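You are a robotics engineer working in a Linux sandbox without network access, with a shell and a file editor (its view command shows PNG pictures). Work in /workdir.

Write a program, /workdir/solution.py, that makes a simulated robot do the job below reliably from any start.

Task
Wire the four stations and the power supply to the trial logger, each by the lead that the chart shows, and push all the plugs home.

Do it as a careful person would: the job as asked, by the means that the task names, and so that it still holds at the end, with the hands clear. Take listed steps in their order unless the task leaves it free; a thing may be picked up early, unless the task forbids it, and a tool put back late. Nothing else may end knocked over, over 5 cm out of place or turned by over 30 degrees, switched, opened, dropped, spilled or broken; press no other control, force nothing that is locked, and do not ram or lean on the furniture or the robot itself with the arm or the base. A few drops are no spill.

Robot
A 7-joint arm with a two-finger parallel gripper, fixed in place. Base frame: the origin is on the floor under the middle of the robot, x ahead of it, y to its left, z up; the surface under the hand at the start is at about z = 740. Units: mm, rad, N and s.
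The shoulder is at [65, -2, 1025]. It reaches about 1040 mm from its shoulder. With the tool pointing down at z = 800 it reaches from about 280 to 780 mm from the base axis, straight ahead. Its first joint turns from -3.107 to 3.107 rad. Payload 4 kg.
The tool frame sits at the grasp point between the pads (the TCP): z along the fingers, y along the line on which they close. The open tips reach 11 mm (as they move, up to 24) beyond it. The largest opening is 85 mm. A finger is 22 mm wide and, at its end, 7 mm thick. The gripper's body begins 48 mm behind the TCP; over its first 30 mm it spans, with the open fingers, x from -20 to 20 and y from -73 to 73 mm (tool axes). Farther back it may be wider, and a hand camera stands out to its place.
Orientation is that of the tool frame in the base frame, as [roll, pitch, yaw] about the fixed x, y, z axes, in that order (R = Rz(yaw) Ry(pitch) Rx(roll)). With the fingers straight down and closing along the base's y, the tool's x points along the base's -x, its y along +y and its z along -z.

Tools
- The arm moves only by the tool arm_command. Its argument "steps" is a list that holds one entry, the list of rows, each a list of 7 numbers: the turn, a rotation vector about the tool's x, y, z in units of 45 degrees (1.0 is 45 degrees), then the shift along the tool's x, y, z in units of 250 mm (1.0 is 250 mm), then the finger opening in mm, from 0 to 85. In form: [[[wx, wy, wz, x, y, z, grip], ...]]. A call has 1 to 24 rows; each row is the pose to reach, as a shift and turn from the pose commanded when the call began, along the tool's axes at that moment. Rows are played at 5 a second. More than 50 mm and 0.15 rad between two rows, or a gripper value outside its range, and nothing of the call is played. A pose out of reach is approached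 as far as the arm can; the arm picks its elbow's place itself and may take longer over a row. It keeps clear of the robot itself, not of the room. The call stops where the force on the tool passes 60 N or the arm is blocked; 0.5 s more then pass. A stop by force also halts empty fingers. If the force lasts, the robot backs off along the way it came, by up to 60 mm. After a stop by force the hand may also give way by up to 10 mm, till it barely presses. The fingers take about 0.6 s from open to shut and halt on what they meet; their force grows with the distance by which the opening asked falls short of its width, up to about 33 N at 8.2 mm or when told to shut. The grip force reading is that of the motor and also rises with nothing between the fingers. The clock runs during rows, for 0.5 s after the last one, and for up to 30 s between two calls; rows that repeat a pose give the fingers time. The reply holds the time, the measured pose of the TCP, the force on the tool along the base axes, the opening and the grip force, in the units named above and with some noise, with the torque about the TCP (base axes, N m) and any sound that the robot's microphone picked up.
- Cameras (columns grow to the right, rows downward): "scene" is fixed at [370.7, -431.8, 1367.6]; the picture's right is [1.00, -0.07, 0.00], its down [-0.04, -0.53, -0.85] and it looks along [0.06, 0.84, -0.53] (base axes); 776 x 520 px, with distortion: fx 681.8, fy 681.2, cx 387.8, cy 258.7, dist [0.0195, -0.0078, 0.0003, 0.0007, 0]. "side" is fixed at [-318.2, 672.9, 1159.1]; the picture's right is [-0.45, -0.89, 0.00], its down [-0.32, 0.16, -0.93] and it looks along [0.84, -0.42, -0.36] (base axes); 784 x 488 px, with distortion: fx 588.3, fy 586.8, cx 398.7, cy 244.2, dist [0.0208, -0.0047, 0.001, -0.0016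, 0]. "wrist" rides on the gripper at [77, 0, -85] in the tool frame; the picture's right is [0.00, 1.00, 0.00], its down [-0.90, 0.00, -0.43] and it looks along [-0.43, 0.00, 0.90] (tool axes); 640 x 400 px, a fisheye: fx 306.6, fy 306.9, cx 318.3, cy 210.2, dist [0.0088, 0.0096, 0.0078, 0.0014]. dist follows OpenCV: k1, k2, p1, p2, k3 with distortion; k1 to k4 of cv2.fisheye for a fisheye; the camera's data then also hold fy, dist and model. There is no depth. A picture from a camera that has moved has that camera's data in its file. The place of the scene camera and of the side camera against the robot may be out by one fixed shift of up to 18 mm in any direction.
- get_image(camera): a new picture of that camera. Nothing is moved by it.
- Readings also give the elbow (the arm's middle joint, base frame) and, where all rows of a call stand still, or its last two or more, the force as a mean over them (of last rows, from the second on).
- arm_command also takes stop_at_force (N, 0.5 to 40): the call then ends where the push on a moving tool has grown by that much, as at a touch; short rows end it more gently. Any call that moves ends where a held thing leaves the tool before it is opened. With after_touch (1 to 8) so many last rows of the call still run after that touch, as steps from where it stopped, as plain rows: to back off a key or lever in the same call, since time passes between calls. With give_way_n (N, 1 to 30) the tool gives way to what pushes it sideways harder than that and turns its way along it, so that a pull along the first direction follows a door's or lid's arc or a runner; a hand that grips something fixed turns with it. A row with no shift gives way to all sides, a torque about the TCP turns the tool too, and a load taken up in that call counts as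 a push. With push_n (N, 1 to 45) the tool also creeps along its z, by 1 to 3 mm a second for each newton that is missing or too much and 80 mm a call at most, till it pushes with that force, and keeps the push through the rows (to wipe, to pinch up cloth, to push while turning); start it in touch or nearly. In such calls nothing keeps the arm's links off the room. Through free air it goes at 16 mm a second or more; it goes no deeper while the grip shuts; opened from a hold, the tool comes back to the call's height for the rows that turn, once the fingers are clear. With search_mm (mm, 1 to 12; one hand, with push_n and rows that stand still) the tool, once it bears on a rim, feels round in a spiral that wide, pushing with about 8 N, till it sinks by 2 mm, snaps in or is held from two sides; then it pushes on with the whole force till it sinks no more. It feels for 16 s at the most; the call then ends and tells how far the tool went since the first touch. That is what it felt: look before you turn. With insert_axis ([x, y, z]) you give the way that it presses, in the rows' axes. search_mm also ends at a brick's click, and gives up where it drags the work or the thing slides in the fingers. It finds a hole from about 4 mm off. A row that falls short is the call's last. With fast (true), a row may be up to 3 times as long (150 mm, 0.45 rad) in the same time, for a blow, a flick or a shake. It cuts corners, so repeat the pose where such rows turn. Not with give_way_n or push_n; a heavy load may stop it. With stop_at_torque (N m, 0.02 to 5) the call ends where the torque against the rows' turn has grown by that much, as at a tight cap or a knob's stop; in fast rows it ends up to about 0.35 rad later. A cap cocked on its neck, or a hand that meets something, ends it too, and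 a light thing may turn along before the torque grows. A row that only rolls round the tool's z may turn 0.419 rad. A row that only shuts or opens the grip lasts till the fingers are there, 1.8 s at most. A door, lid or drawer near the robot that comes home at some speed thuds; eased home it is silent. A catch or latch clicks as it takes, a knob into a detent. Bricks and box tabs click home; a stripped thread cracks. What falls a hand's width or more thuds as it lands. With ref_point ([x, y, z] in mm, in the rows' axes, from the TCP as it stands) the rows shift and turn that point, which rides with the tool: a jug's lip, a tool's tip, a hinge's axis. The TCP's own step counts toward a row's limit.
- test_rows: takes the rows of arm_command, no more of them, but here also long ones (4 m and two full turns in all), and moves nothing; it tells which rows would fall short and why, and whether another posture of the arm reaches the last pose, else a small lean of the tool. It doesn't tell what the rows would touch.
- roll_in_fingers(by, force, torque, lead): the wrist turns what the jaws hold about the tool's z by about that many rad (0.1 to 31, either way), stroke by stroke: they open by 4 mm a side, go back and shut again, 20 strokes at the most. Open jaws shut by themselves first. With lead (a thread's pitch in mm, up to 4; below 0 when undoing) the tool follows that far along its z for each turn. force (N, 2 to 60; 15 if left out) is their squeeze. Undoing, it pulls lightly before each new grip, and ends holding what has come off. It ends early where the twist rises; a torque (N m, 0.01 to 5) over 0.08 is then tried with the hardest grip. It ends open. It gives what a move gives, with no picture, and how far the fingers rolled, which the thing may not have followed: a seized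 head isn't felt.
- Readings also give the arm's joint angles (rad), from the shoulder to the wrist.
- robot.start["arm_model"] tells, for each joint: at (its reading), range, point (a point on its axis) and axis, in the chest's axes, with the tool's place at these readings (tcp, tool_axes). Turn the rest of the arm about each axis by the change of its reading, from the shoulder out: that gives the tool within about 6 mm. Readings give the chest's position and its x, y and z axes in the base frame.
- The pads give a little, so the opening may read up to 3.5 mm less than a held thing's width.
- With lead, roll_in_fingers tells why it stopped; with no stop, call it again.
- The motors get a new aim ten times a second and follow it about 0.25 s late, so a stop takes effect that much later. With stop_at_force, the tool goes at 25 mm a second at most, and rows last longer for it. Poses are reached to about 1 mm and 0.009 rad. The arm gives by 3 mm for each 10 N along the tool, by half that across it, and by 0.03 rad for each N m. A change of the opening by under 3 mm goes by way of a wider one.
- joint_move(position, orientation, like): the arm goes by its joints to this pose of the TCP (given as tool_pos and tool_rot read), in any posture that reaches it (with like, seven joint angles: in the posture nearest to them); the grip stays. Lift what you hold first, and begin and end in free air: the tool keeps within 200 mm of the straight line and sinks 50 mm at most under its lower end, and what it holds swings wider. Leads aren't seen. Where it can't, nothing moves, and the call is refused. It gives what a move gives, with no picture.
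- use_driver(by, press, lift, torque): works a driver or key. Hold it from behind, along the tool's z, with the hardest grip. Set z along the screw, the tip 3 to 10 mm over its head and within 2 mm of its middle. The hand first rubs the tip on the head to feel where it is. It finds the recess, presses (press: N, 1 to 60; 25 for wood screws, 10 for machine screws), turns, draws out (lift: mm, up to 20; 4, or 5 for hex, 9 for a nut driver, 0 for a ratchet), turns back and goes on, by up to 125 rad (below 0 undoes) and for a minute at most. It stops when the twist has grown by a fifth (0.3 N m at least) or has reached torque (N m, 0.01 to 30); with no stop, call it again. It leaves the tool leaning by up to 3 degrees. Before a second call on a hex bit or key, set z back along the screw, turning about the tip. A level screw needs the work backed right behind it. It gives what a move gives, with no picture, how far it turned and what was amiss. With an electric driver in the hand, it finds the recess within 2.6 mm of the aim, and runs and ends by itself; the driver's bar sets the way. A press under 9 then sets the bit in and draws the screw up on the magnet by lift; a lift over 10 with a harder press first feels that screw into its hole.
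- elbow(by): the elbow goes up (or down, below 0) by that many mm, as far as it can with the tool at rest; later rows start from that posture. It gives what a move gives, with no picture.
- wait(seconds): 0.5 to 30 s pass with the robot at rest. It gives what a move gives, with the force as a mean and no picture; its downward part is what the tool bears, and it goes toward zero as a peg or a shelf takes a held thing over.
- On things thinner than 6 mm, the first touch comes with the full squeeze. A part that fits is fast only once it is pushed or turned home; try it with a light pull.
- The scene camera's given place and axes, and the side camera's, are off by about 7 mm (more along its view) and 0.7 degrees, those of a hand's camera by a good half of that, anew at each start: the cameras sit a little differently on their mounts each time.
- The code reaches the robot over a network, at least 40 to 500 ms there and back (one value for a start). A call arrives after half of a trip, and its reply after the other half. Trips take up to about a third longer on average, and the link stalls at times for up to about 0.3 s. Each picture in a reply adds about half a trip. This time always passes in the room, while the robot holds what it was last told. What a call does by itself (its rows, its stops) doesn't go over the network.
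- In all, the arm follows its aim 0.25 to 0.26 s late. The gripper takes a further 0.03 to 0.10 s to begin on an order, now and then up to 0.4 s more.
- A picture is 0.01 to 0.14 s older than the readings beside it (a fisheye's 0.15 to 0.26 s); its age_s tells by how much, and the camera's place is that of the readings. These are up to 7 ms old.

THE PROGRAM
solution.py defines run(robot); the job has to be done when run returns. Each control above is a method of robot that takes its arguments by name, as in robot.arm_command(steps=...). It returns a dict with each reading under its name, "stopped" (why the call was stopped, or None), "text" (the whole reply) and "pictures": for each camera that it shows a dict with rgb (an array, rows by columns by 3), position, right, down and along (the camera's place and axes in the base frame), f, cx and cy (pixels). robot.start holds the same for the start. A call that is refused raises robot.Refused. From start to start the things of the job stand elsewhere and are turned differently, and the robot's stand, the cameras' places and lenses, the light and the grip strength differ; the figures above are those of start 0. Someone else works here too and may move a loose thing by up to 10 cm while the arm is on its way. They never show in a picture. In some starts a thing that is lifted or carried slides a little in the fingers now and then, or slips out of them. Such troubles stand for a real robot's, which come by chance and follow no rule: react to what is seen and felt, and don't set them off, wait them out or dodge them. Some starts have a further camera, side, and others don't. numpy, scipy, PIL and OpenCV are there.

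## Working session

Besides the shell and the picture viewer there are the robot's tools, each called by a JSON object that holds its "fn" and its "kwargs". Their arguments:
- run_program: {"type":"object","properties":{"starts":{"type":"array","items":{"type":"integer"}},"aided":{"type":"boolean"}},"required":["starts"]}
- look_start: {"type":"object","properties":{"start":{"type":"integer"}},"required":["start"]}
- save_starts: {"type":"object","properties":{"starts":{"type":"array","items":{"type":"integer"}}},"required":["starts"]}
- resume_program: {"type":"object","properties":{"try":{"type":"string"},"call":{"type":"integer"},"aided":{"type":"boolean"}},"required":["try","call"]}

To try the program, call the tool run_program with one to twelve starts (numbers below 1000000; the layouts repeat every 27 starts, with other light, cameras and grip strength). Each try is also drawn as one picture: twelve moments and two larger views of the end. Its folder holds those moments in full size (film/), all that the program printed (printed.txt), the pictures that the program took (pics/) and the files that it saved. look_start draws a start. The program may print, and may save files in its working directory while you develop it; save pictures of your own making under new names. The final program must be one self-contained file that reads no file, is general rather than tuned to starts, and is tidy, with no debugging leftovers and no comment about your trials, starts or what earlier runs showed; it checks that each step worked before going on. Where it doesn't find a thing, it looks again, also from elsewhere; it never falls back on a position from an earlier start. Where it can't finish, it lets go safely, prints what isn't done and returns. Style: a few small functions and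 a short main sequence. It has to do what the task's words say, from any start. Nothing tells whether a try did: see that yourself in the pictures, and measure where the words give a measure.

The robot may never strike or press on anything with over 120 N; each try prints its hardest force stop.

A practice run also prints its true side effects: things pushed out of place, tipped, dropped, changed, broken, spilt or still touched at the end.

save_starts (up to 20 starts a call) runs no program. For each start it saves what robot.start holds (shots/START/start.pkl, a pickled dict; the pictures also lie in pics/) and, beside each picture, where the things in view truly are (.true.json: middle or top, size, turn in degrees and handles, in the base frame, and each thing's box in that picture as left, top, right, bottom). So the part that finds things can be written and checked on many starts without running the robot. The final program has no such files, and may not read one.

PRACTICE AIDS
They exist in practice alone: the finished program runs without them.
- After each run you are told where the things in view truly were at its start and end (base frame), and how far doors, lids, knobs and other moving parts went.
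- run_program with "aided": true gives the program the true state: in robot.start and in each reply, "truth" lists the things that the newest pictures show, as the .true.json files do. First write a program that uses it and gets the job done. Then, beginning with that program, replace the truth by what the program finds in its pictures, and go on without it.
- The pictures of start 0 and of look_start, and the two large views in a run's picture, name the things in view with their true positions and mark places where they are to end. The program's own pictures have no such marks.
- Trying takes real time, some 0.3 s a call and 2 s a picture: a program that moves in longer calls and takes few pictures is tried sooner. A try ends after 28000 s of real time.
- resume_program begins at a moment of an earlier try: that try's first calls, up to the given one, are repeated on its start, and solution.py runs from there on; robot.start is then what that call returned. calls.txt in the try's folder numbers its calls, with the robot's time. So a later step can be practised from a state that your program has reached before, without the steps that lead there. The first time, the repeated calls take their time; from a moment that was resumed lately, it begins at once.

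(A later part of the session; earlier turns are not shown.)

```bash
cd /workdir && cat src/e_work.py; cat dbg.py; cat mk.sh ed.py
```

```text
# ---------------------------------------------------------------- looking and handling

def go(arm, bench, pos, angles, lowest, load=np.zeros((0, 3)), **options):
    """Go up to the lowest free height and across to above pos; load are held points in the tool frame."""
    points = np.vstack([hand_points(5 * round(arm.gap / 5 + 0.5)), load])
    turn, shares = arm.unwound(pos, angles) - arm.angles, np.linspace(0, 1, 40)
    for height in np.arange(lowest, lowest + 250, 10):
        start, end = (np.r_[p[:2], max(p[2], height)] for p in (arm.pos, pos))
        if all(bench.clear(start + s * (end - start) + points @ hand_axes(arm.angles + s * turn).T - 6 * Z)
               for s in shares):
            break
    if not ((start[2] < arm.pos[2] + 2 or arm.move(start, **options)) and arm.move(end, angles, **options)):
        raise Trouble("the hand was stopped on its way")


def travel(arm, bench, pos, angles, flipped, opening):
    """Take the empty hand to above a pose, with the wrist the given way round."""
    if arm.pos[2] < OVER_CABLES - 5:
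        arm.move(np.r_[arm.pos[:2], OVER_CABLES])
    if flipped != arm.flipped or not arm.sweeps(np.r_[pos[:2], max(pos[2], OVER_CABLES)], angles):
        go(arm, bench, HUB, (INWARD, 15, 0), OVER_CABLES)
        if flipped != arm.flipped:
            arm.repose(HUB, (INWARD, 15, 0), flipped)
    arm.grip = float(opening)
    go(arm, bench, pos, angles, OVER_CABLES)


def look(arm, bench, place, height=270, z=3):
    """A view of a place from straight above, or from as near to that as the camera gets."""
    outward = (place - arm.base) * [1, 1, 0] / np.linalg.norm((place - arm.base)[:2])
    turns = (0, -20, 20, -55, 55, -90, 90)
    for short, tilt, turn, flipped in itertools.product(range(0, 300, 20), (0, 15, 28), turns, wrists(arm)):
        angles, camera = (INWARD + turn, tilt, 0), np.r_[place[:2], height] - short * outward
        pos = camera - hand_axes(angles) @ CAMERA
        ahead = np.degrees(np.arctan2(short * outward @ way(angles[0]), height - z)) - tilt
        if -5 < ahead < 30 and arm.reaches(pos, angles, flipped) and bench.fits(pos - 10 * Z, angles, 85):
            travel(arm, bench, pos, angles, flipped, 85)
            return View(arm.shoot(), bench, z)
    raise Trouble("the camera can't be brought over the table")


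def find_loose(arm, bench):
    """Look for the loose plugs, in front of the boxes first and farther off while some are missing."""
    found = []
    places = sorted([(-170, -145), (170, -145)], key=lambda place: abs(place[0] - arm.pos[0]))
    places += [(-100, 110), (0, -200), (-340, -50), (340, -50), (110, 110)]
    for count, (x, y) in enumerate(places):
        view = look(arm, bench, np.array([x, y, 0]), 315)
        bench.note_cables(view, afresh=not count)
        found += [plug._replace(score=plug.score - 0.03 * bench.tries(plug))
                  for colour in KINDS if bench.free(colour) for plug in view.plugs(colour)
                  if plug.pos[1] < max(LOGGER[1], 1.8 * y)]
        bench.loose = [plug for colour in KINDS
                       for plug in bench.candidates(colour, found)[:len(bench.free(colour))]]
        sure = sum(plug.score > SURE for plug in bench.loose)
        if count and sure >= min(len(bench.free()), 3):
            break
    return bench.loose


def inspect(arm, bench, plug):
    """Look at a plug from straight above, for its exact place and what lies round it."""
    for _ in range(3):
        view = look(arm, bench, plug.pos)
        bench.note_cables(view)
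        seen = [p for p in bench.candidates(plug.colour, view.plugs(plug.colour))
                if np.linalg.norm(p.pos - plug.pos) < 120]
        if not seen and bench.tries(plug) < 2:
            break
        covered = plug._replace(score=HIDDEN)       # it keeps showing from the side, but not from above
        exact = max(seen, default=covered, key=lambda p: p.score - np.linalg.norm(p.pos - plug.pos) / 60)
        others = [p for p in bench.loose if p is not plug and np.linalg.norm(p.pos - exact.pos) > 13]
        bench.loose = [exact, *others]
        if np.linalg.norm(exact.pos - plug.pos) < 15:
            bench.map_heights(without=exact)
            return exact
        plug = exact
    raise Trouble(f"the {plug.colour} plug is not where it was seen")


def pick(arm, bench, grip, flipped):
    """Lower the fingers gently round a thing and shut them on it."""
    bench.gripped.append(grip.pos)
    travel(arm, bench, grip.pos, grip.angles, flipped, grip.width + PLAY)
    above = grip.pos + 16 * Z
    if not arm.move(above, grip.angles, step=20, stop_at_force=6):
        raise Trouble("the hand met something above the lead")
    arm.settle(above, grip.angles)
    arm.move(grip.pos, grip.angles, step=4, stop_at_force=4)
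    if arm.pos[2] > grip.pos[2] + 3.5:
        raise Trouble("the fingers did not get down beside the lead")
    arm.set_grip(0)
    return grip._replace(offset=(grip.offset + (grip.pos - arm.pos) @ arm.axes) * [1, 0, 1])


def holds(arm, kind):
    """Whether the gap is this plug's width; one with a round pin may also be held by its edges."""
    return -1.6 < arm.gap - kind.width < (6.5 if kind.round else 1.6)


def draw_out(arm, grip):
    """Draw the held plug back, and a little away from the boxes, from under what is wired."""
    back = -way(grip.angles[0] + grip.turn)
    aside = min(grip.draw, 25) * (back[1] * back - Y)
    if grip.draw:
        arm.move(arm.pos + grip.draw * (back + Z / 4) + aside, step=5, stop_at_force=TUG)


def carry(arm, bench, plug, grip, pos, angles):
    """Take the held plug, low, to above a pose of the hand; if it is held back, lay it down again."""
    front = BODY / 2 + KINDS[plug.colour].pin
    if grip.limp:       # it may droop or hang
        load = way(np.arange(0, 181, 15))[:, [0, 2, 1]] * min(abs(grip.offset[0]) + front, 160) + TIP * Z
    else:
        underside = grid((-TAIL, -8, -7), (front, 8, -7), 8)
        load = underside @ hand_axes((grip.turn, grip.angles[1], 0)) + grip.offset
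    start, start_angles = arm.pos, arm.angles
    try:
        go(arm, bench, pos, angles, max(pos[2], grip.pos[2]) + 22, load,
           stop_at_force=min(TUG + 2 * bench.tries(plug, np.inf), PUSH))
    except Trouble:
        if arm.gap < 1:
            raise Trouble(f"the {plug.colour} lead slipped out of the fingers") from None
        arm.move(np.r_[start[:2], arm.pos[2]], start_angles, stop_at_force=PUSH)
        arm.move(np.r_[start[:2], grip.pos[2]], step=10, stop_at_force=3)
        raise Trouble(f"the {plug.colour} lead is caught on something") from None


def let_go(arm):
    """Open a little, so as to leave the neighbours alone, and lift the hand off."""
    arm.set_grip(min(arm.gap + PLAY, 85) if arm.grip == 0 else arm.grip)
    height = max(arm.pos[2] + 20, OVER_CABLES)
    for force in (TUG, TUG, TUG, 2 * TUG, PUSH):
        if arm.move(np.r_[arm.pos[:2], height], step=10, stop_at_force=force) and abs(arm.force).max() < TUG:
            return
        pull = arm.force * [1, 1, 0]
        if np.linalg.norm(pull) > TUG / 2:      # a cable that hangs on a finger drops off once it is slack
            arm.move(arm.pos + 25 * pull / np.linalg.norm(pull), step=10, stop_at_force=TUG)
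            height += 10


def put_down(arm, bench, plug, grip, pos, angles):
    """Lay the held plug down. One held by its cable lands first, and the hand then draws back."""
    ahead = hand_axes(angles) @ grip.offset * [1, 1, 0] * grip.limp
    carry(arm, bench, plug, grip, pos + ahead, angles)
    arm.move(pos, angles, step=10, stop_at_force=3)
    let_go(arm)


def push_home(arm, socket, pos, angles):
    """Feel the held plug into its socket and push it; True if it snaps in or withstands a light pull."""
    pin, arm.heard = KINDS[socket.colour].pin, ""
    if not arm.move(pos - (pin - 5) * Y, angles, step=3, stop_at_force=3):
        arm.play([(arm.pos, arm.axes)] * 3,
                 push_n=PUSH / 2, insert_axis=(Y @ arm.axes).tolist(), search_mm=6)
        rise, short = arm.pos[2] - pos[2], pos[1] - arm.pos[1]
        if short > pin - 2:
            return False
        if pin == JACK.pin and rise > 1.5:      # the long pin points down and would jam
            level = np.add(angles, (0, np.degrees(rise / pin), 0))
            pos, angles = socket.pos + hand_axes(level) @ ((pos - socket.pos) @ hand_axes(angles)), level
            arm.move(np.r_[arm.pos[0], pos[1] - short, pos[2]], angles)
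    for force in (PUSH, 1.5 * PUSH):
        if "snap" not in arm.heard:
            arm.move(arm.pos + (pos[1] + force - arm.pos[1]) * Y, angles, step=3, stop_at_force=force)
    if "snap" in arm.heard:
        return True
    fast = arm.pos[1] > pos[1] - 2.5 and not arm.move(arm.pos - 9 * Y, step=1, stop_at_force=TUG - 1)
    return fast and "pop" not in arm.heard


def transfer(arm, bench, plug, socket, grip, flipped, angles):
    """Take a plug to its socket; if it won't go in, lay it down to be taken afresh."""
    kind = KINDS[plug.colour]
    grip = pick(arm, bench, grip, flipped)
    if not holds(arm, kind):
        raise Trouble(f"the {plug.colour} plug is not rightly in the fingers (gap {arm.gap} mm)")
    extra = max(arm.gap - kind.width, 0)        # a plug that lay on an edge has its pin higher up
    grip = grip._replace(width=kind.width + extra, offset=grip.offset - extra / 2 * Z)
    draw_out(arm, grip)
    pos = seat(socket, grip, angles)
    front = pos - (kind.pin + 14) * Y
    carry(arm, bench, plug, grip, front, angles)
    if holds(arm, kind) and arm.move(front, angles, step=10, stop_at_force=8):
        arm.settle(front, angles)
        if holds(arm, kind) and push_home(arm, socket, pos, angles):
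            home = np.array([arm.pos[0], pos[1], arm.pos[2]])
            bench.filled[socket] = grip._replace(pos=home, angles=angles), flipped
            return let_go(arm)
        arm.move(arm.pos + (front[1] - arm.pos[1]) * Y, step=5)
    if arm.gap < 1:
        raise Trouble(f"the {plug.colour} plug slipped out of the fingers")
    held = plug._replace(pos=np.r_[arm.pos[:2], plug.pos[2]], heading=INWARD)
    grip = grip._replace(pos=arm.pos, angles=angles)
    if pose := plan_put_down(arm, bench, held, grip, flipped):
        put_down(arm, bench, held, grip, *pose)
    raise Trouble(f"the {plug.colour} plug did not go into {socket.name}")


def bring_out(arm, bench, plug):
    """Take up a plug that can't be wired from where it lies, by its cable if need be, and lay it free."""
    bench.note_cables(look(arm, bench, plug.pos - 70 * way(plug.heading)))
    bench.map_heights(without=plug)
    for grip, flipped in itertools.islice(moving_grips(arm, bench, plug), 0, 60, 3):
        if pose := plan_put_down(arm, bench, plug, grip, flipped):
            grip = pick(arm, bench, grip, flipped)
            if arm.gap < 1:
                raise Trouble(f"the fingers missed the {plug.colour} lead")
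            draw_out(arm, grip)
            return put_down(arm, bench, plug, grip, *pose)
    raise Trouble(f"there is no room to take hold of the {plug.colour} lead")


def wire_next(arm, bench):
    """Wire one loose plug, or else bring it to where it can be wired from."""
    plug, socket = choose(arm, bench)
    tries = bench.tries(plug)
    bench.tried.append(plug)
    plug = inspect(arm, bench, plug)
    found = [grip for grip in body_grips(bench, plug) if grip.cost < 2 + tries]
    plan = tries % 2 == 0 and plan_transfer(arm, bench, found, socket)
    if plan:
        transfer(arm, bench, plug, socket, *plan)
        bench.tried = [p for p in bench.tried if p.colour != plug.colour]
        print(f"{plug.colour} plug is home in {socket.name}")
    else:
        bring_out(arm, bench, plug)
        print(f"{plug.colour} plug brought into the open")


def measure_plugs(arm, bench):
    """How far the plug in each wired socket stands out, as seen from above."""
    outs = {}
    for socket in sorted(bench.filled, key=lambda s: -s.pos[0]):
        if not -3 < outs.get(socket, np.inf) < 1:
            view = look(arm, bench, socket.pos - 45 * Y, z=SOCKET_Z)
            outs |= {s: view.standing_out(s) for s in bench.filled
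                     if abs(s.pos[0] - socket.pos[0]) < 90 and not -3 < outs.get(s, np.inf) < 1}
    usual = np.clip(np.median([*outs.values(), 0]), -2, 2)
    return {socket: out - usual for socket, out in outs.items()}


def press(arm, bench, socket, out):
    """Take a wired plug as it was held before and push it home; its socket counts as free if it is gone."""
    grip, flipped = bench.filled[socket]
    out = out if 0 < out < KINDS[socket.colour].pin else 0
    with contextlib.suppress(Trouble):
        pick(arm, bench, grip._replace(pos=grip.pos - out * Y), flipped)
        if arm.gap > CABLE + 2:
            arm.move(arm.pos + (out + 20) * Y, step=3, stop_at_force=PUSH)
        else:
            del bench.filled[socket]
    let_go(arm)


def press_all(arm, bench):
    """Undo what tugs on the cables have done to the plugs; returns the sockets then not seen home."""
    outs = measure_plugs(arm, bench)
    for _ in range(3):
        for socket in sorted(outs, key=lambda s: s.pos[0]):
            press(arm, bench, socket, outs[socket])
        outs = {socket: out for socket, out in measure_plugs(arm, bench).items() if out > 2.2}
        if not outs:
            break
    return [socket for socket in bench.sockets if socket in outs or socket not in bench.filled]


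def wire_all(arm, bench):
    """Wire, press and check, trying again what goes wrong; returns the sockets that are not done."""
    checks = 0
    for _ in range(ROUNDS):
        try:
            if bench.free() and find_loose(arm, bench):
                wire_next(arm, bench)
            else:
                undone, checks = press_all(arm, bench), checks + 1
                if not bench.free() or checks == 4:
                    return undone
        except (Trouble, arm.robot.Refused) as trouble:
            print(f"will try again: {trouble}")
            let_go(arm)
    return press_all(arm, bench)


def run(robot):
    arm = Arm(robot)
    try:
        find_logger(arm)
        bench = Bench(calibrate(arm), find_stations(arm), find_edge(arm))
        if undone := wire_all(arm, bench):
            raise Trouble("no plug is seen home in " + ", ".join(socket.name for socket in undone))
        print("All ten plugs are home.")
    except (Trouble, robot.Refused) as trouble:
        print(f"NOT DONE: {trouble}")
        let_go(arm)


# ==== development appendix
import pickle, traceback, builtins
np.set_printoptions(precision=1, suppress=True, linewidth=220)
LOG = open("log.txt", "w")
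def note(*a):
    builtins.print(*a, file=LOG, flush=True)
_print = builtins.print
def print(*a):
    note("PRINT", *a)
    if str(a[0]).startswith(("NOT", "All", "Trace")) or "File" in str(a[0]): _print(*a)
_play, _shoot, _repose, _lsq = Arm.play, Arm.shoot, Arm.repose, least_squares
import sys
def who():
    f = sys._getframe(2); out = []
    while f and f.f_code.co_name not in ("run", "_run") and len(out) < 4:
        out.append(f.f_code.co_name); f = f.f_back
    return "<".join(out)
def state(s):
    r = s.reading
    return (f"t{r['t']:.0f} p{s.pos} a{s.angles} F{np.array(r.get('mean force', r['ft_force'])) @ s.frame} gap {s.gap} q{np.array(r['joint angles'])}"
            f" {r.get('heard', '')} {r.get('the tool went since the first touch', '')} {str(r['stopped'] or '')[:90]}")
def play(s, poses, **o):
    ok = _play(s, poses, **o); note(who(), state(s)); return ok
def repose(s, *a):
    _repose(s, *a); note("REPOSE", who(), state(s))
NP = [0]
class Spy:
    def __init__(s, robot): s.r = robot; s.truth = None
    def __getattr__(s, k): return getattr(s.r, k)
    def get_image(s, **k):
        r = s.r.get_image(**k); s.truth = r.get("truth"); return r
def shoot(s):
    shot = _shoot(s); NP[0] += 1
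    d = dict(shot.data); d["png"] = cv2.imencode(".png", d.pop("rgb"))[1]
    pickle.dump(dict(data=d, origin=s.origin, frame=s.frame, mount=s.mount, truth=s.robot.truth, who=who(), pos=s.pos, angles=s.angles, gap=s.gap), open(f"s{NP[0]:03d}.pkl", "wb"))
    note("SHOT", NP[0], who()); return shot
Arm.play, Arm.shoot, Arm.repose = play, shoot, repose
_inspect, _choose, _pick = inspect, choose, pick
def truth_err(arm, p):
    T = arm.robot.truth; T = T["things"] if isinstance(T, dict) else T; out = []
    for t in T or []:
        if t["name"] == p.colour + " plug":
            h = t["yaw"] + 90; c = (np.array(t["centre"]) - (t["size"][2] / 2 - 25) * way(h) - arm.origin) @ arm.frame
            h += 45; out.append((np.linalg.norm(c - p.pos), (p.pos - c) @ turned(h), round(wrap(p.heading - h)), t["tilt"]))
    return min(out, key=lambda o: o[0])[1:] if out else ""
def inspect(arm, bench, plug):
    p = _inspect(arm, bench, plug); c = trace(bench.cables[p.colour], p); note("INSPECT", p.colour, p.pos, round(p.heading), round(p.score, 2), "cable", len(c), "err", truth_err(arm, p))
    dump(arm, bench, p); return p
def dump(arm, bench, p):
    pickle.dump(dict(plug=tuple(p), loose=[tuple(q) for q in bench.loose], filled=[tuple(q) for q in bench.filled], flipped=arm.flipped, edge=bench.edge, origin=arm.origin, frame=arm.frame,
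                     cables={k: cv2.imencode(".png", np.uint8(v * 255))[1] for k, v in bench.cables.items()}), open(f"b{NP[0]:03d}.pkl", "wb"))
_moving = moving_grips
def moving_grips(arm, bench, p):
    if sys._getframe(1).f_code.co_name == "bring_out": dump(arm, bench, p)
    return _moving(arm, bench, p)
def choose(arm, bench):
    p, s = _choose(arm, bench); note("LOOSE", " ".join(f"{q.colour[0]}({q.pos[0]:.0f},{q.pos[1]:.0f},{q.heading:.0f},{q.score:.2f})" for q in bench.loose), "->", p.colour, s.name); return p, s
def pick(arm, bench, grip, flipped):
    note("GRIP", grip.pos, grip.angles, grip.offset, flipped, round(grip.cost, 1), grip.width); return _pick(arm, bench, grip, flipped)
_out = View.standing_out
def standing_out(v, s):
    o = _out(v, s); note("OUT", s.name, o); return o
View.standing_out = standing_out
_edge = find_edge
def find_edge(arm):
    e = _edge(arm); note("EDGE", e, arm.origin, arm.mount); return e
_run = run
def run(robot):
    try:
        if robot.start["t"] > 1: main(*resumed(Spy(robot)))
        else: _run(Spy(robot))
    except Exception:
        print(traceback.format_exc()[-900:])
#!/bin/bash
cd /workdir; (for f in "$@"; do cat $f; done) > solution.py; python3 -m py_compile solution.py && wc -l solution.py
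def sub(f,a,b):
    f='/workdir/src/'+[n for n in __import__('os').listdir('/workdir/src') if n.startswith(f)][0]
    s=open(f).read(); assert s.count(a)==1,(f,a,s.count(a)); open(f,'w').write(s.replace(a,b))
def func(f,name,new):
    import re,os
    f='/workdir/src/'+[n for n in os.listdir('/workdir/src') if n.startswith(f)][0]
    s=open(f).read(); m=re.search(r'^def '+name+r'\(.*?(?=\n\n\n|\Z)',s,re.S|re.M); assert m,name
    open(f,'w').write(s[:m.start()]+new.strip('\n')+s[m.end():] if new else s[:m.start()]+s[m.end()+3:])
```

```bash
cd /workdir && ls runs | tail -15; cat sm.py; python3 sm.py runs/024_387 2>&1 | head -80
```

```text
023_start364
023_start368
023_start371
024_start380
024_start382
024_start387
024_start388
024_start392
024_start393
024_start394
024_start396
024_start397
024_start398
024_start399
024_start425
import sys,re
# summary of a run's log: sm.py RUN [t0 t1 for full lines]
def lines(run):
    t=0; shot=0
    for l in open(run+'/log.txt').read().split('\n'):
        m=re.search(r' t(\d+) p\[',l)
        if m: t=int(m[1])
        if l.startswith('SHOT'): shot=int(l.split()[1])
        yield t,shot,re.sub(r'\[\s+','[',re.sub(r'  +',' ',l)).replace('array','')
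if len(sys.argv)>2 and sys.argv[2][0].isdigit():
    for t,shot,l in lines(sys.argv[1]):
        if float(sys.argv[2])<=t<=float(sys.argv[3]): print(re.sub(r' q\[[^]]*\]','',re.sub(r'<(wire_next|wire_all|transfer|pick_plug)','',l)).replace('pick<pick','pick').replace('stopped in row','STOP').replace('the force on the tool changed by as much as was asked','force')[:150])
else:
    for run in sys.argv[1:]:
        print('==',run[5:],end=' '); cur=''
        for t,shot,l in lines(run):
            if l.startswith('LOOSE'): c,n=l.split('-> ')[1].split(' ',1); short=c[0]+(n[0] if n[0] in 'TRFP' else 'l'); cur=f'{t}s {short}'; g=''
            elif l.startswith('INSPECT'): p=re.findall(r'\[([^]]*)\]',l)[0].split(); cur+=f" #{shot}({float(p[0]):.0f},{float(p[1]):.0f},{','.join(l.split('] ')[1].split()[:2])})"
            elif l.startswith('GRIP') and l.count('[')>2: a=re.findall(r'\[([^]]*)\]',l); g=' '.join(a[1].split()[1:]).replace('. ',',').replace('.',''); L=abs(float(a[2].split()[0])); cur+=f' G{g}'+(f' L{L:.0f}' if L>3 else '')
            elif l.startswith('PRINT'):
                if 'is home' in l: print(short+(f'[{g}]' if g!='15,0' else ''),end=' '); cur=''
                else: print('\n  ',cur,'=>',l[6:].replace('will try again: the ','').replace(' plug','')[:70],end=' '); cur=''
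            elif l.startswith('OUT') and not -3.6<float(l.split()[-1])<0.9: print('OUT',l[4:18],f'#{shot}',end=' ')
        print(f'{t}s')
== 024_387 Traceback (most recent call last):
  File "/workdir/sm.py", line 16, in <module>
    for t,shot,l in lines(run):
                    ~~~~~^^^^^
  File "/workdir/sm.py", line 5, in lines
    for l in open(run+'/log.txt').read().split('\n'):
             ~~~~^^^^^^^^^^^^^^^^
FileNotFoundError: [Errno 2] No such file or directory: 'runs/024_387/log.txt'
```

```bash
cd /workdir && python3 sm.py runs/024_start387 runs/024_start425 2>&1 | cut -c1-220; cat t9.py; cat t11.py; cat dev.py
```

```text
== 024_start387 wl[15,7] wP[15,7] bl[15,7] bR[15,-7] gl[15,7] rT[15,-7] rl[15,-13] yl[15,7] 
   532s gF #48(-15,-210,-104,0.45) G2,0 L43 => green lead is caught on something 
   604s yR #57(-137,72,67,0.82) G10,0 L49 => yellow brought into the open yR[15,7] 
   963s gF #93(-9,-208,-101,0.5) G2,0 L43 => green lead is caught on something 
   1043s gF #102(-6,-209,-101,0.5) G2,0 L37 => green lead is caught on something 
   1114s gF #111(-3,-209,-101,0.5) G2,0 L43 => green lead is caught on something 
    => NOT DONE: no is seen home in FORCE 1738s
== 024_start425 wP[15,7] wl bR[15,-7] 
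   254s bl #22(192,-134,-176,0.63) G2,0 L49 => blue brought into the open bl[8,0] gF[15,-7] gl[15,7] 
   535s rT #35(-43,-42,121,0.69) G8,-19 => fingers did not get down beside the lead yR[15,-7] 
   635s rT #42(-45,-41,121,0.69) G10,0 L49 => fingers did not get down beside the lead 
   683s rl => red is not where it was seen 
   715s rT #51(-27,-43,106,0.72) G2,0 L145 => red brought into the open 
   842s yl #60(-156,31,5,0.85) G15,0 L32 => yellow brought into the open yl[15,7] rT[15,7] 
   1123s rl #85(-60,-207,-84,0.51) G2,0 L43 => red brought into the open rl[15,-7] OUT DATA inf #93 OUT CH 3 2.3694137 #93 OUT DATA inf #94 OUT CH 3 2.8749902 #94 OUT DATA inf #95 OUT CH 3 2.8825022 #95 OUT CH 1 2.882502
    => NOT DONE: no is seen home in CH 1, CH 3, DATA 1744s
# crop of raw pictures: t9.py RUN:shot ...
from dev import *
ims=[]
for a in sys.argv[1:]:
    r,k=a.split(':'); s=load(glob.glob(f'runs/{r.split("_")[0]}_start{r.split("_")[1]}')[0]+f'/s{int(k):03d}.pkl')
    im=np.ascontiguousarray(s.rgb[::-1,::-1]); cv2.putText(im,a,(5,18),0,.55,(255,0,255),2); ims.append(im)
while len(ims)%3 and len(ims)>3: ims.append(ims[0]*0)
cv2.imwrite('view/a.png',np.vstack([np.hstack(ims[i:i+3]) for i in range(0,len(ims),3)])[...,::-1])
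from dev import *
ims=[]
for a in sys.argv[1:]:
    arm,b,p=state(a); c=trace(b.cables[p.colour],p); t=time.time()
    im=sum(b.cables[k][...,None]*COL[k] for k in COL).clip(0,255)*0.6+np.where(b.heights>20,90,b.heights*5)[...,None]
    im=cv2.resize(im.clip(0,255).astype(np.uint8),None,fx=2,fy=2,interpolation=cv2.INTER_NEAREST)
    B=body_grips(b,p); t1=time.time()-t; G=list(itertools.islice(moving_grips(arm,b,p),1))
    px=lambda q:tuple(map(int,(q[:2]-MAP_CORNER)*2))
    for q in c: cv2.circle(im,px(q),1,(255,0,255),-1)
    def draw(g,col):
        for sg in (1,-1):
            o=g.width+PLAY; P=g.pos+corners((-11,sg*o/2,TIP),(11,sg*(o/2+7),TIP))[[0,2,6,4]]@hand_axes(g.angles).T
            cv2.polylines(im,[np.int32([px(q) for q in P])],True,col,1)
    txt=''
    if B: draw(B[0],(255,160,0)); txt+=f' body {B[0].angles} {B[0].offset} {B[0].cost:.1f}'
    if G:
        g,f=G[0]; draw(g,(0,255,255)); txt+=f' pinch {g.angles} L{g.offset[0]:.0f} w{g.width} {g.cost:.1f}'; pose=plan_put_down(arm,b,p,g,f)
        if pose: cv2.line(im,px(pose[0]),px(pose[0]+hand_axes(pose[1])@g.offset),(255,255,255),2); cv2.circle(im,px(pose[0]),5,(0,255,255),1)
    x,y=np.int32((p.pos[:2]-MAP_CORNER)*2); x=np.clip(x-320,0,1680); y=np.clip(y-300,60,760)
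    im=np.ascontiguousarray(im[y:y+440,x:x+640][::-1]); cv2.putText(im,a,(5,18),0,.55,(255,0,255),2); ims.append(im)
    print(a,'trace',len(c),txt,f'{t1:.1f}s {time.time()-t:.1f}s')
while len(ims)%3 and len(ims)>3: ims.append(ims[0]*0)
cv2.imwrite('view/a.png',np.vstack([np.hstack(ims[i:i+3]) for i in range(0,len(ims),3)])[...,::-1])
import pickle,json,glob,os,sys
exec(''.join(open(f).read() for f in sorted(glob.glob('/workdir/src/*.py'))))
np.set_printoptions(precision=1,suppress=True,linewidth=200)
def load(f):
    d=pickle.load(open(f,'rb')); d['data']['rgb']=cv2.imdecode(d['data']['png'],1)
    s=Shot(d['data'],d['origin'],d['frame']).remount(d['mount']); s.d=d; return s
def truth_plugs(things,origin,frame):
    out=[]
    things=things['things'] if isinstance(things,dict) else things
    for t in things or []:
        if t['name'].endswith(' plug'):
            h=t['yaw']+90; c=np.array(t['centre'])-(t['size'][2]/2-25)*turned(h)[:,0]
            out.append((t['name'][:-5],(c-origin)@frame,wrap(h-np.degrees(np.arctan2(frame[1,0],frame[0,0])))))
    return out
LG=pickle.load(open('/workdir/lg.pkl','rb'))
def layout(i):
    o=np.r_[LG[i%27][0],740]; fr=turned(-45); P={}
    for f in glob.glob(f'/workdir/shots/{i}/pics/*.true.json'):
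        for c,p,h in truth_plugs(json.load(open(f)),o,fr): P[c,tuple(p.round())]=(c,p,h)
    return o,fr,sorted(P.values(),key=lambda p:(p[0],p[1][1]))
ST=[np.array([x,67,40.]) for x in (-305,-205,200,300,400)]
COL=dict(red=(255,0,0),yellow=(255,255,0),green=(0,255,0),blue=(60,90,255),white=(255,255,255))
def paint(v,plugs=()):
    rgb,_=v.shot.flatten(np.r_[MAP_CORNER,v.z],X,Y,MAP_SIZE)
    m=sum(v.masks[c][...,None]*COL[c] for c in COL).clip(0,255).astype(np.uint8).copy()
    for p in plugs:
        a=p.pos[:2]-MAP_CORNER; cv2.line(m,tuple(map(int,a)),tuple(map(int,a+40*turned(p.heading)[:2,0])),(255,0,255),1)
    return rgb.astype(np.uint8)[::-1],m[::-1]

def bench0(): return Bench(list(np.outer(np.arange(-2,3)*40,X)+40*Z),ST,-195)
def fake_arm(o,fr,flipped=True):
    class R: start=pickle.load(open('/workdir/shots/0/start.pkl','rb'))
    a=Arm(R); a.origin,a.frame=o,fr; a.reading=dict(a.reading); a.reading['joint angles']=[0,0,0,0,0,-1 if flipped else 1,0]; return a
def state(a):
    r,k=a.split(':'); R=f'/workdir/runs/{r.split("_")[0]}_start{r.split("_")[1]}'
    d=pickle.load(open(f'{R}/b{int(k):03d}.pkl','rb')); b=bench0(); b.edge=d['edge']
    b.filled={s for s in b.sockets if s.name in [f[0] for f in d['filled']]}
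    b.loose=[Plug(*p) for p in d['loose']]; p=b.loose[0]
    b.cables={c:np.float32(cv2.imdecode(v,0))/255 for c,v in d['cables'].items()}
    b.map_heights(without=p)
    return fake_arm(d['origin'],d['frame'],d['flipped']),b,p
```

```bash
cd /workdir && python3 sm.py runs/024_start387 215 300 | cut -c1-170 | head -70; echo ....;  python3 sm.py runs/024_start387 532 604 | cut -c1-170
```

```text
move<go<travel<look t217 p[16.1 -43. 183.1] a[90. -0.2 -0.2] F[1.2 0.9 -0.5] gap 85.1 
SHOT 23 look<inspect<inspect
INSPECT blue [18.7 -121.6 6. ] -148 0.89 cable 36 err 
GRIP [24.2 -114.9 28.8] [-148.4 15. -7. ] [-1.9 -0. 24.3] True 0.2 17
move<go<travel<pick t223 p[24.9 -115.2 105.9] a[-148.4 15.1 -6.8] F[-0.7 0.4 -0.2] gap 24.1 
move<pick t226 p[24.7 -115.8 45.7] a[-148.6 14.6 -7.3] F[0.5 0.1 -0.1] gap 24.1 
move<settle<pick t227 p[24.2 -115.2 44.7] a[-148.5 15.1 -6.9] F[0.1 -1.1 -0.7] gap 24.1 
move<pick t228 p[24.8 -113.3 28.6] a[-148.1 15.1 -6.8] F[-0. 0.4 -0.7] gap 24.1 
set_grip<pick t230 p[24.7 -113.3 28.5] a[-148. 15.1 -6.8] F[0. 0. 0.3] gap 17.8 
move<go<carry t232 p[25.2 -113.5 84.4] a[-148. 15.1 -6.8] F[-0.1 -0.4 0.2] gap 17.8 
move<go<carry t245 p[298.7 19. 85.3] a[89.9 15. 0.1] F[0.1 0.1 0.1] gap 17.8 
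move t247 p[299.6 19. 61.3] a[89.9 15. 0.1] F[0.3 0.8 -1. ] gap 17.8 
move<settle t248 p[300.1 19.2 63.4] a[89.9 15. 0.1] F[0.5 -1.3 -0.8] gap 17.8 
move<settle t248 p[300.4 18.7 62.1] a[89.9 15. 0.1] F[-0.1 0.3 0.6] gap 17.8 
move<push_home t250 p[300.2 33.7 62.6] a[90.4 14.9 -0. ] F[-0.1 0.2 -0.3] gap 17.8 STOP 7: force; the commanded pos
push_home t261 p[299. 41.7 61.2] a[89.8 13.5 -0.2] F[-0.3 -7.5 0.9] gap 17.4 snap [4.4, 6.2, -1.5] STOP 3: it sank and bears again, or is held from tw
set_grip<let_go t263 p[299. 41.7 61.2] a[89.8 13.5 -0.2] F[0.1 -0.1 -0.1] gap 24.0 
move<let_go t265 p[298.1 42.6 104.7] a[89.8 13.5 -0.2] F[-0.6 0.6 0.5] gap 24.0 
PRINT blue plug is home in READER
move<go<travel<look t267 p[169.7 -68.9 228.6] a[90.1 0.2 -0. ] F[-0. 0.4 0. ] gap 85.0 
SHOT 24 look<find_loose
move<go<travel<look t271 p[-169.3 -67.7 231.9] a[90. -0.1 0. ] F[-0.1 -0.8 0.6] gap 85.0 
SHOT 25 look<find_loose
LOOSE r(-58,-36,-7,0.89) r(-64,-71,-7,0.88) y(-174,-9,3,0.91) y(-175,27,4,0.90) g(-93,-135,2,0.90) g(-92,-171,1,0.88) -> green CH 3
move<go<travel<look t277 p[-90.6 -58.6 184.9] a[90. -0.2 -0.3] F[-0.3 -0.8 0.4] gap 85.0 
SHOT 26 look<inspect<inspect
INSPECT green [-92.6 -134.6 7. ] 1 0.9 cable 36 err 
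GRIP [-100.5 -132.2 28.6] [1.5 15. 7. ] [-1.9 -0. 23. ] True 0.2 14
move<go<travel<pick t283 p[-100.7 -131.6 103.6] a[1.1 15.3 6.8] F[0.1 -1. -0.1] gap 21.7 
move<pick t286 p[-102.2 -133.3 45.4] a[1.8 15.2 7.1] F[-0.4 0.5 -0.7] gap 21.7 
move<settle<pick t287 p[-99.8 -132.1 44.3] a[1.5 14.5 7. ] F[0.2 -0.1 -0.2] gap 21.7 
move<settle<pick t288 p[-100.4 -131.4 45. ] a[1.3 15.2 6.9] F[-0.3 0.1 0.5] gap 21.7 
move<pick t289 p[-100. -132.3 28.4] a[1.3 15.2 7.1] F[-0.2 0.5 0.1] gap 21.7 
set_grip<pick t291 p[-100. -132.3 28.5] a[1.3 15.2 7.1] F[-0.1 -0.1 -0.1] gap 14.2 
move<go<carry t293 p[-98.9 -131.6 83.7] a[1.3 15.1 7.1] F[0.2 0.5 0.2] gap 14.2 
move<go<carry t299 p[-2.7 -67.7 83.6] a[90.1 15.1 -0. ] F[-0.1 -0.8 -0.2] gap 14.2 thud 
move t300 p[0.3 -67.2 61.4] a[90.1 15. 0.1] F[-0.6 -0. -0.9] gap 14.2 
....
move<go<travel<look t532 p[34.2 109.6 231.3] a[-179.8 0.1 -0.1] F[1.3 0.4 -0.4] gap 85.0 
SHOT 47 look<find_loose
LOOSE y(-138,72,68,0.90) g(-9,-206,-92,0.43) -> green FORCE
move<go<travel<look t541 p[-10.5 -126.9 184.3] a[89.9 0.4 -0.2] F[-0.3 -0.4 -0.2] gap 85.2 
SHOT 48 look<inspect<inspect
INSPECT green [-15.1 -210.3 7. ] -104 0.45 cable 27 err 
move<go<travel<look t544 p[0.8 -65.6 184.3] a[89.9 -0.1 0.1] F[0. -0.1 0.3] gap 84.7 
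SHOT 49 look<bring_out
GRIP [-4.7 -169.2 25. ] [85.4 2. 0. ] [42.8 2. 16.5] True 0.3 9
move<go<travel<pick t549 p[-3.6 -172.1 105.1] a[85.3 1.9 0.3] F[-0. 0.1 0.1] gap 15.8 
move<pick<bring_out t552 p[-4.1 -166.1 40.6] a[85.3 2. -0.2] F[-0.4 1.3 0.4] gap 15.8 
move<settle<pick t553 p[-4.3 -169. 40.9] a[85.3 2. -0.1] F[0.6 1.1 -1. ] gap 15.8 
move<pick<bring_out t554 p[-4.4 -169.7 25.4] a[85.4 2. -0.1] F[1. 0.1 2. ] gap 15.8 
set_grip<pick<bring_out t556 p[-4.4 -169.7 25.4] a[85.4 2. -0.1] F[-0. -0. 0.2] gap 2.7 
move<go<carry<put_down t559 p[-5.1 -165.2 89. ] a[85.5 2.5 -0.2] F[0.3 5.3 -2.2] gap 2.7 STOP 3: force; the commanded pos
move<carry<put_down<bring_out t560 p[-4.4 -167.9 89.3] a[85.4 2. 0.2] F[-1. 10.6 -4.7] gap 2.7 
move<carry<put_down<bring_out t564 p[-2.8 -171.4 27.6] a[85.4 2. 0.4] F[-0.1 2.6 0. ] gap 2.7 STOP 7: force; the commanded pos
PRINT will try again: the green lead is caught on something
set_grip<let_go t565 p[-3.1 -173.1 26.7] a[85.4 2. 0.4] F[-0.1 0.5 0. ] gap 9.7 
move<let_go t569 p[-3.6 -172.4 105.9] a[85.4 2. 0.4] F[-0.3 -1. 1.2] gap 9.7 
move<go<travel<look t571 p[-172.1 -66.2 228.2] a[90. -0.1 -0.3] F[0.6 0.5 -0.4] gap 84.9 
SHOT 50 look<find_loose
move<go<travel<look t576 p[171.5 -69.6 233.5] a[90. -0.2 0.3] F[0.6 -0.6 -0.5] gap 84.9 
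SHOT 51 look<find_loose
move<go<travel<look t582 p[-21.8 110.6 230.8] a[-0.1 -0.2 -0.1] F[-0.1 0.4 0.6] gap 84.9 
SHOT 52 look<find_loose
move<go<travel<look t588 p[0.4 -124. 230. ] a[90. -0. -0.2] F[0.2 0.4 -0.2] gap 84.9 
SHOT 53 look<find_loose
move<go<travel<look t594 p[-339.6 29.6 229. ] a[89.9 0.2 0.1] F[-0.1 -0. 0.3] gap 84.9 
SHOT 54 look<find_loose
move<go<travel<look t601 p[262. -51. 231.1] a[-179.8 -0. -0.3] F[0.3 -0.7 0.6] gap 84.9 
SHOT 55 look<find_loose
move<go<travel<look t604 p[33.5 110.7 230.3] a[179.9 -0.4 -0.1] F[0.1 0.4 0. ] gap 84.9 
SHOT 56 look<find_loose
LOOSE y(-138,72,68,0.90) g(-9,-209,-101,0.40) -> yellow ROTARY
```

```bash
cd /workdir && ls runs/024_start387 | head -20; ls runs/024_start387/film; ls runs/*.png | tail -3
```

```text
b014.pkl
b017.pkl
b020.pkl
b023.pkl
b026.pkl
b029.pkl
b032.pkl
b040.pkl
b048.pkl
b049.pkl
b057.pkl
b058.pkl
b066.pkl
b093.pkl
b094.pkl
b102.pkl
b103.pkl
b111.pkl
b112.pkl
calls.txt
00_0s.png
01_59s.png
02_104s.png
03_175s.png
04_261s.png
05_414s.png
06_576s.png
07_851s.png
08_998s.png
09_1232s.png
10_1440s.png
11_1738s.pngls: cannot access 'runs/*.png': No such file or directory
```

```bash
cd /workdir && python3 t9.py 024_387:25 024_387:26 024_387:27 024_387:28 024_387:48 024_387:53 && echo ok
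```

```text
ok
```

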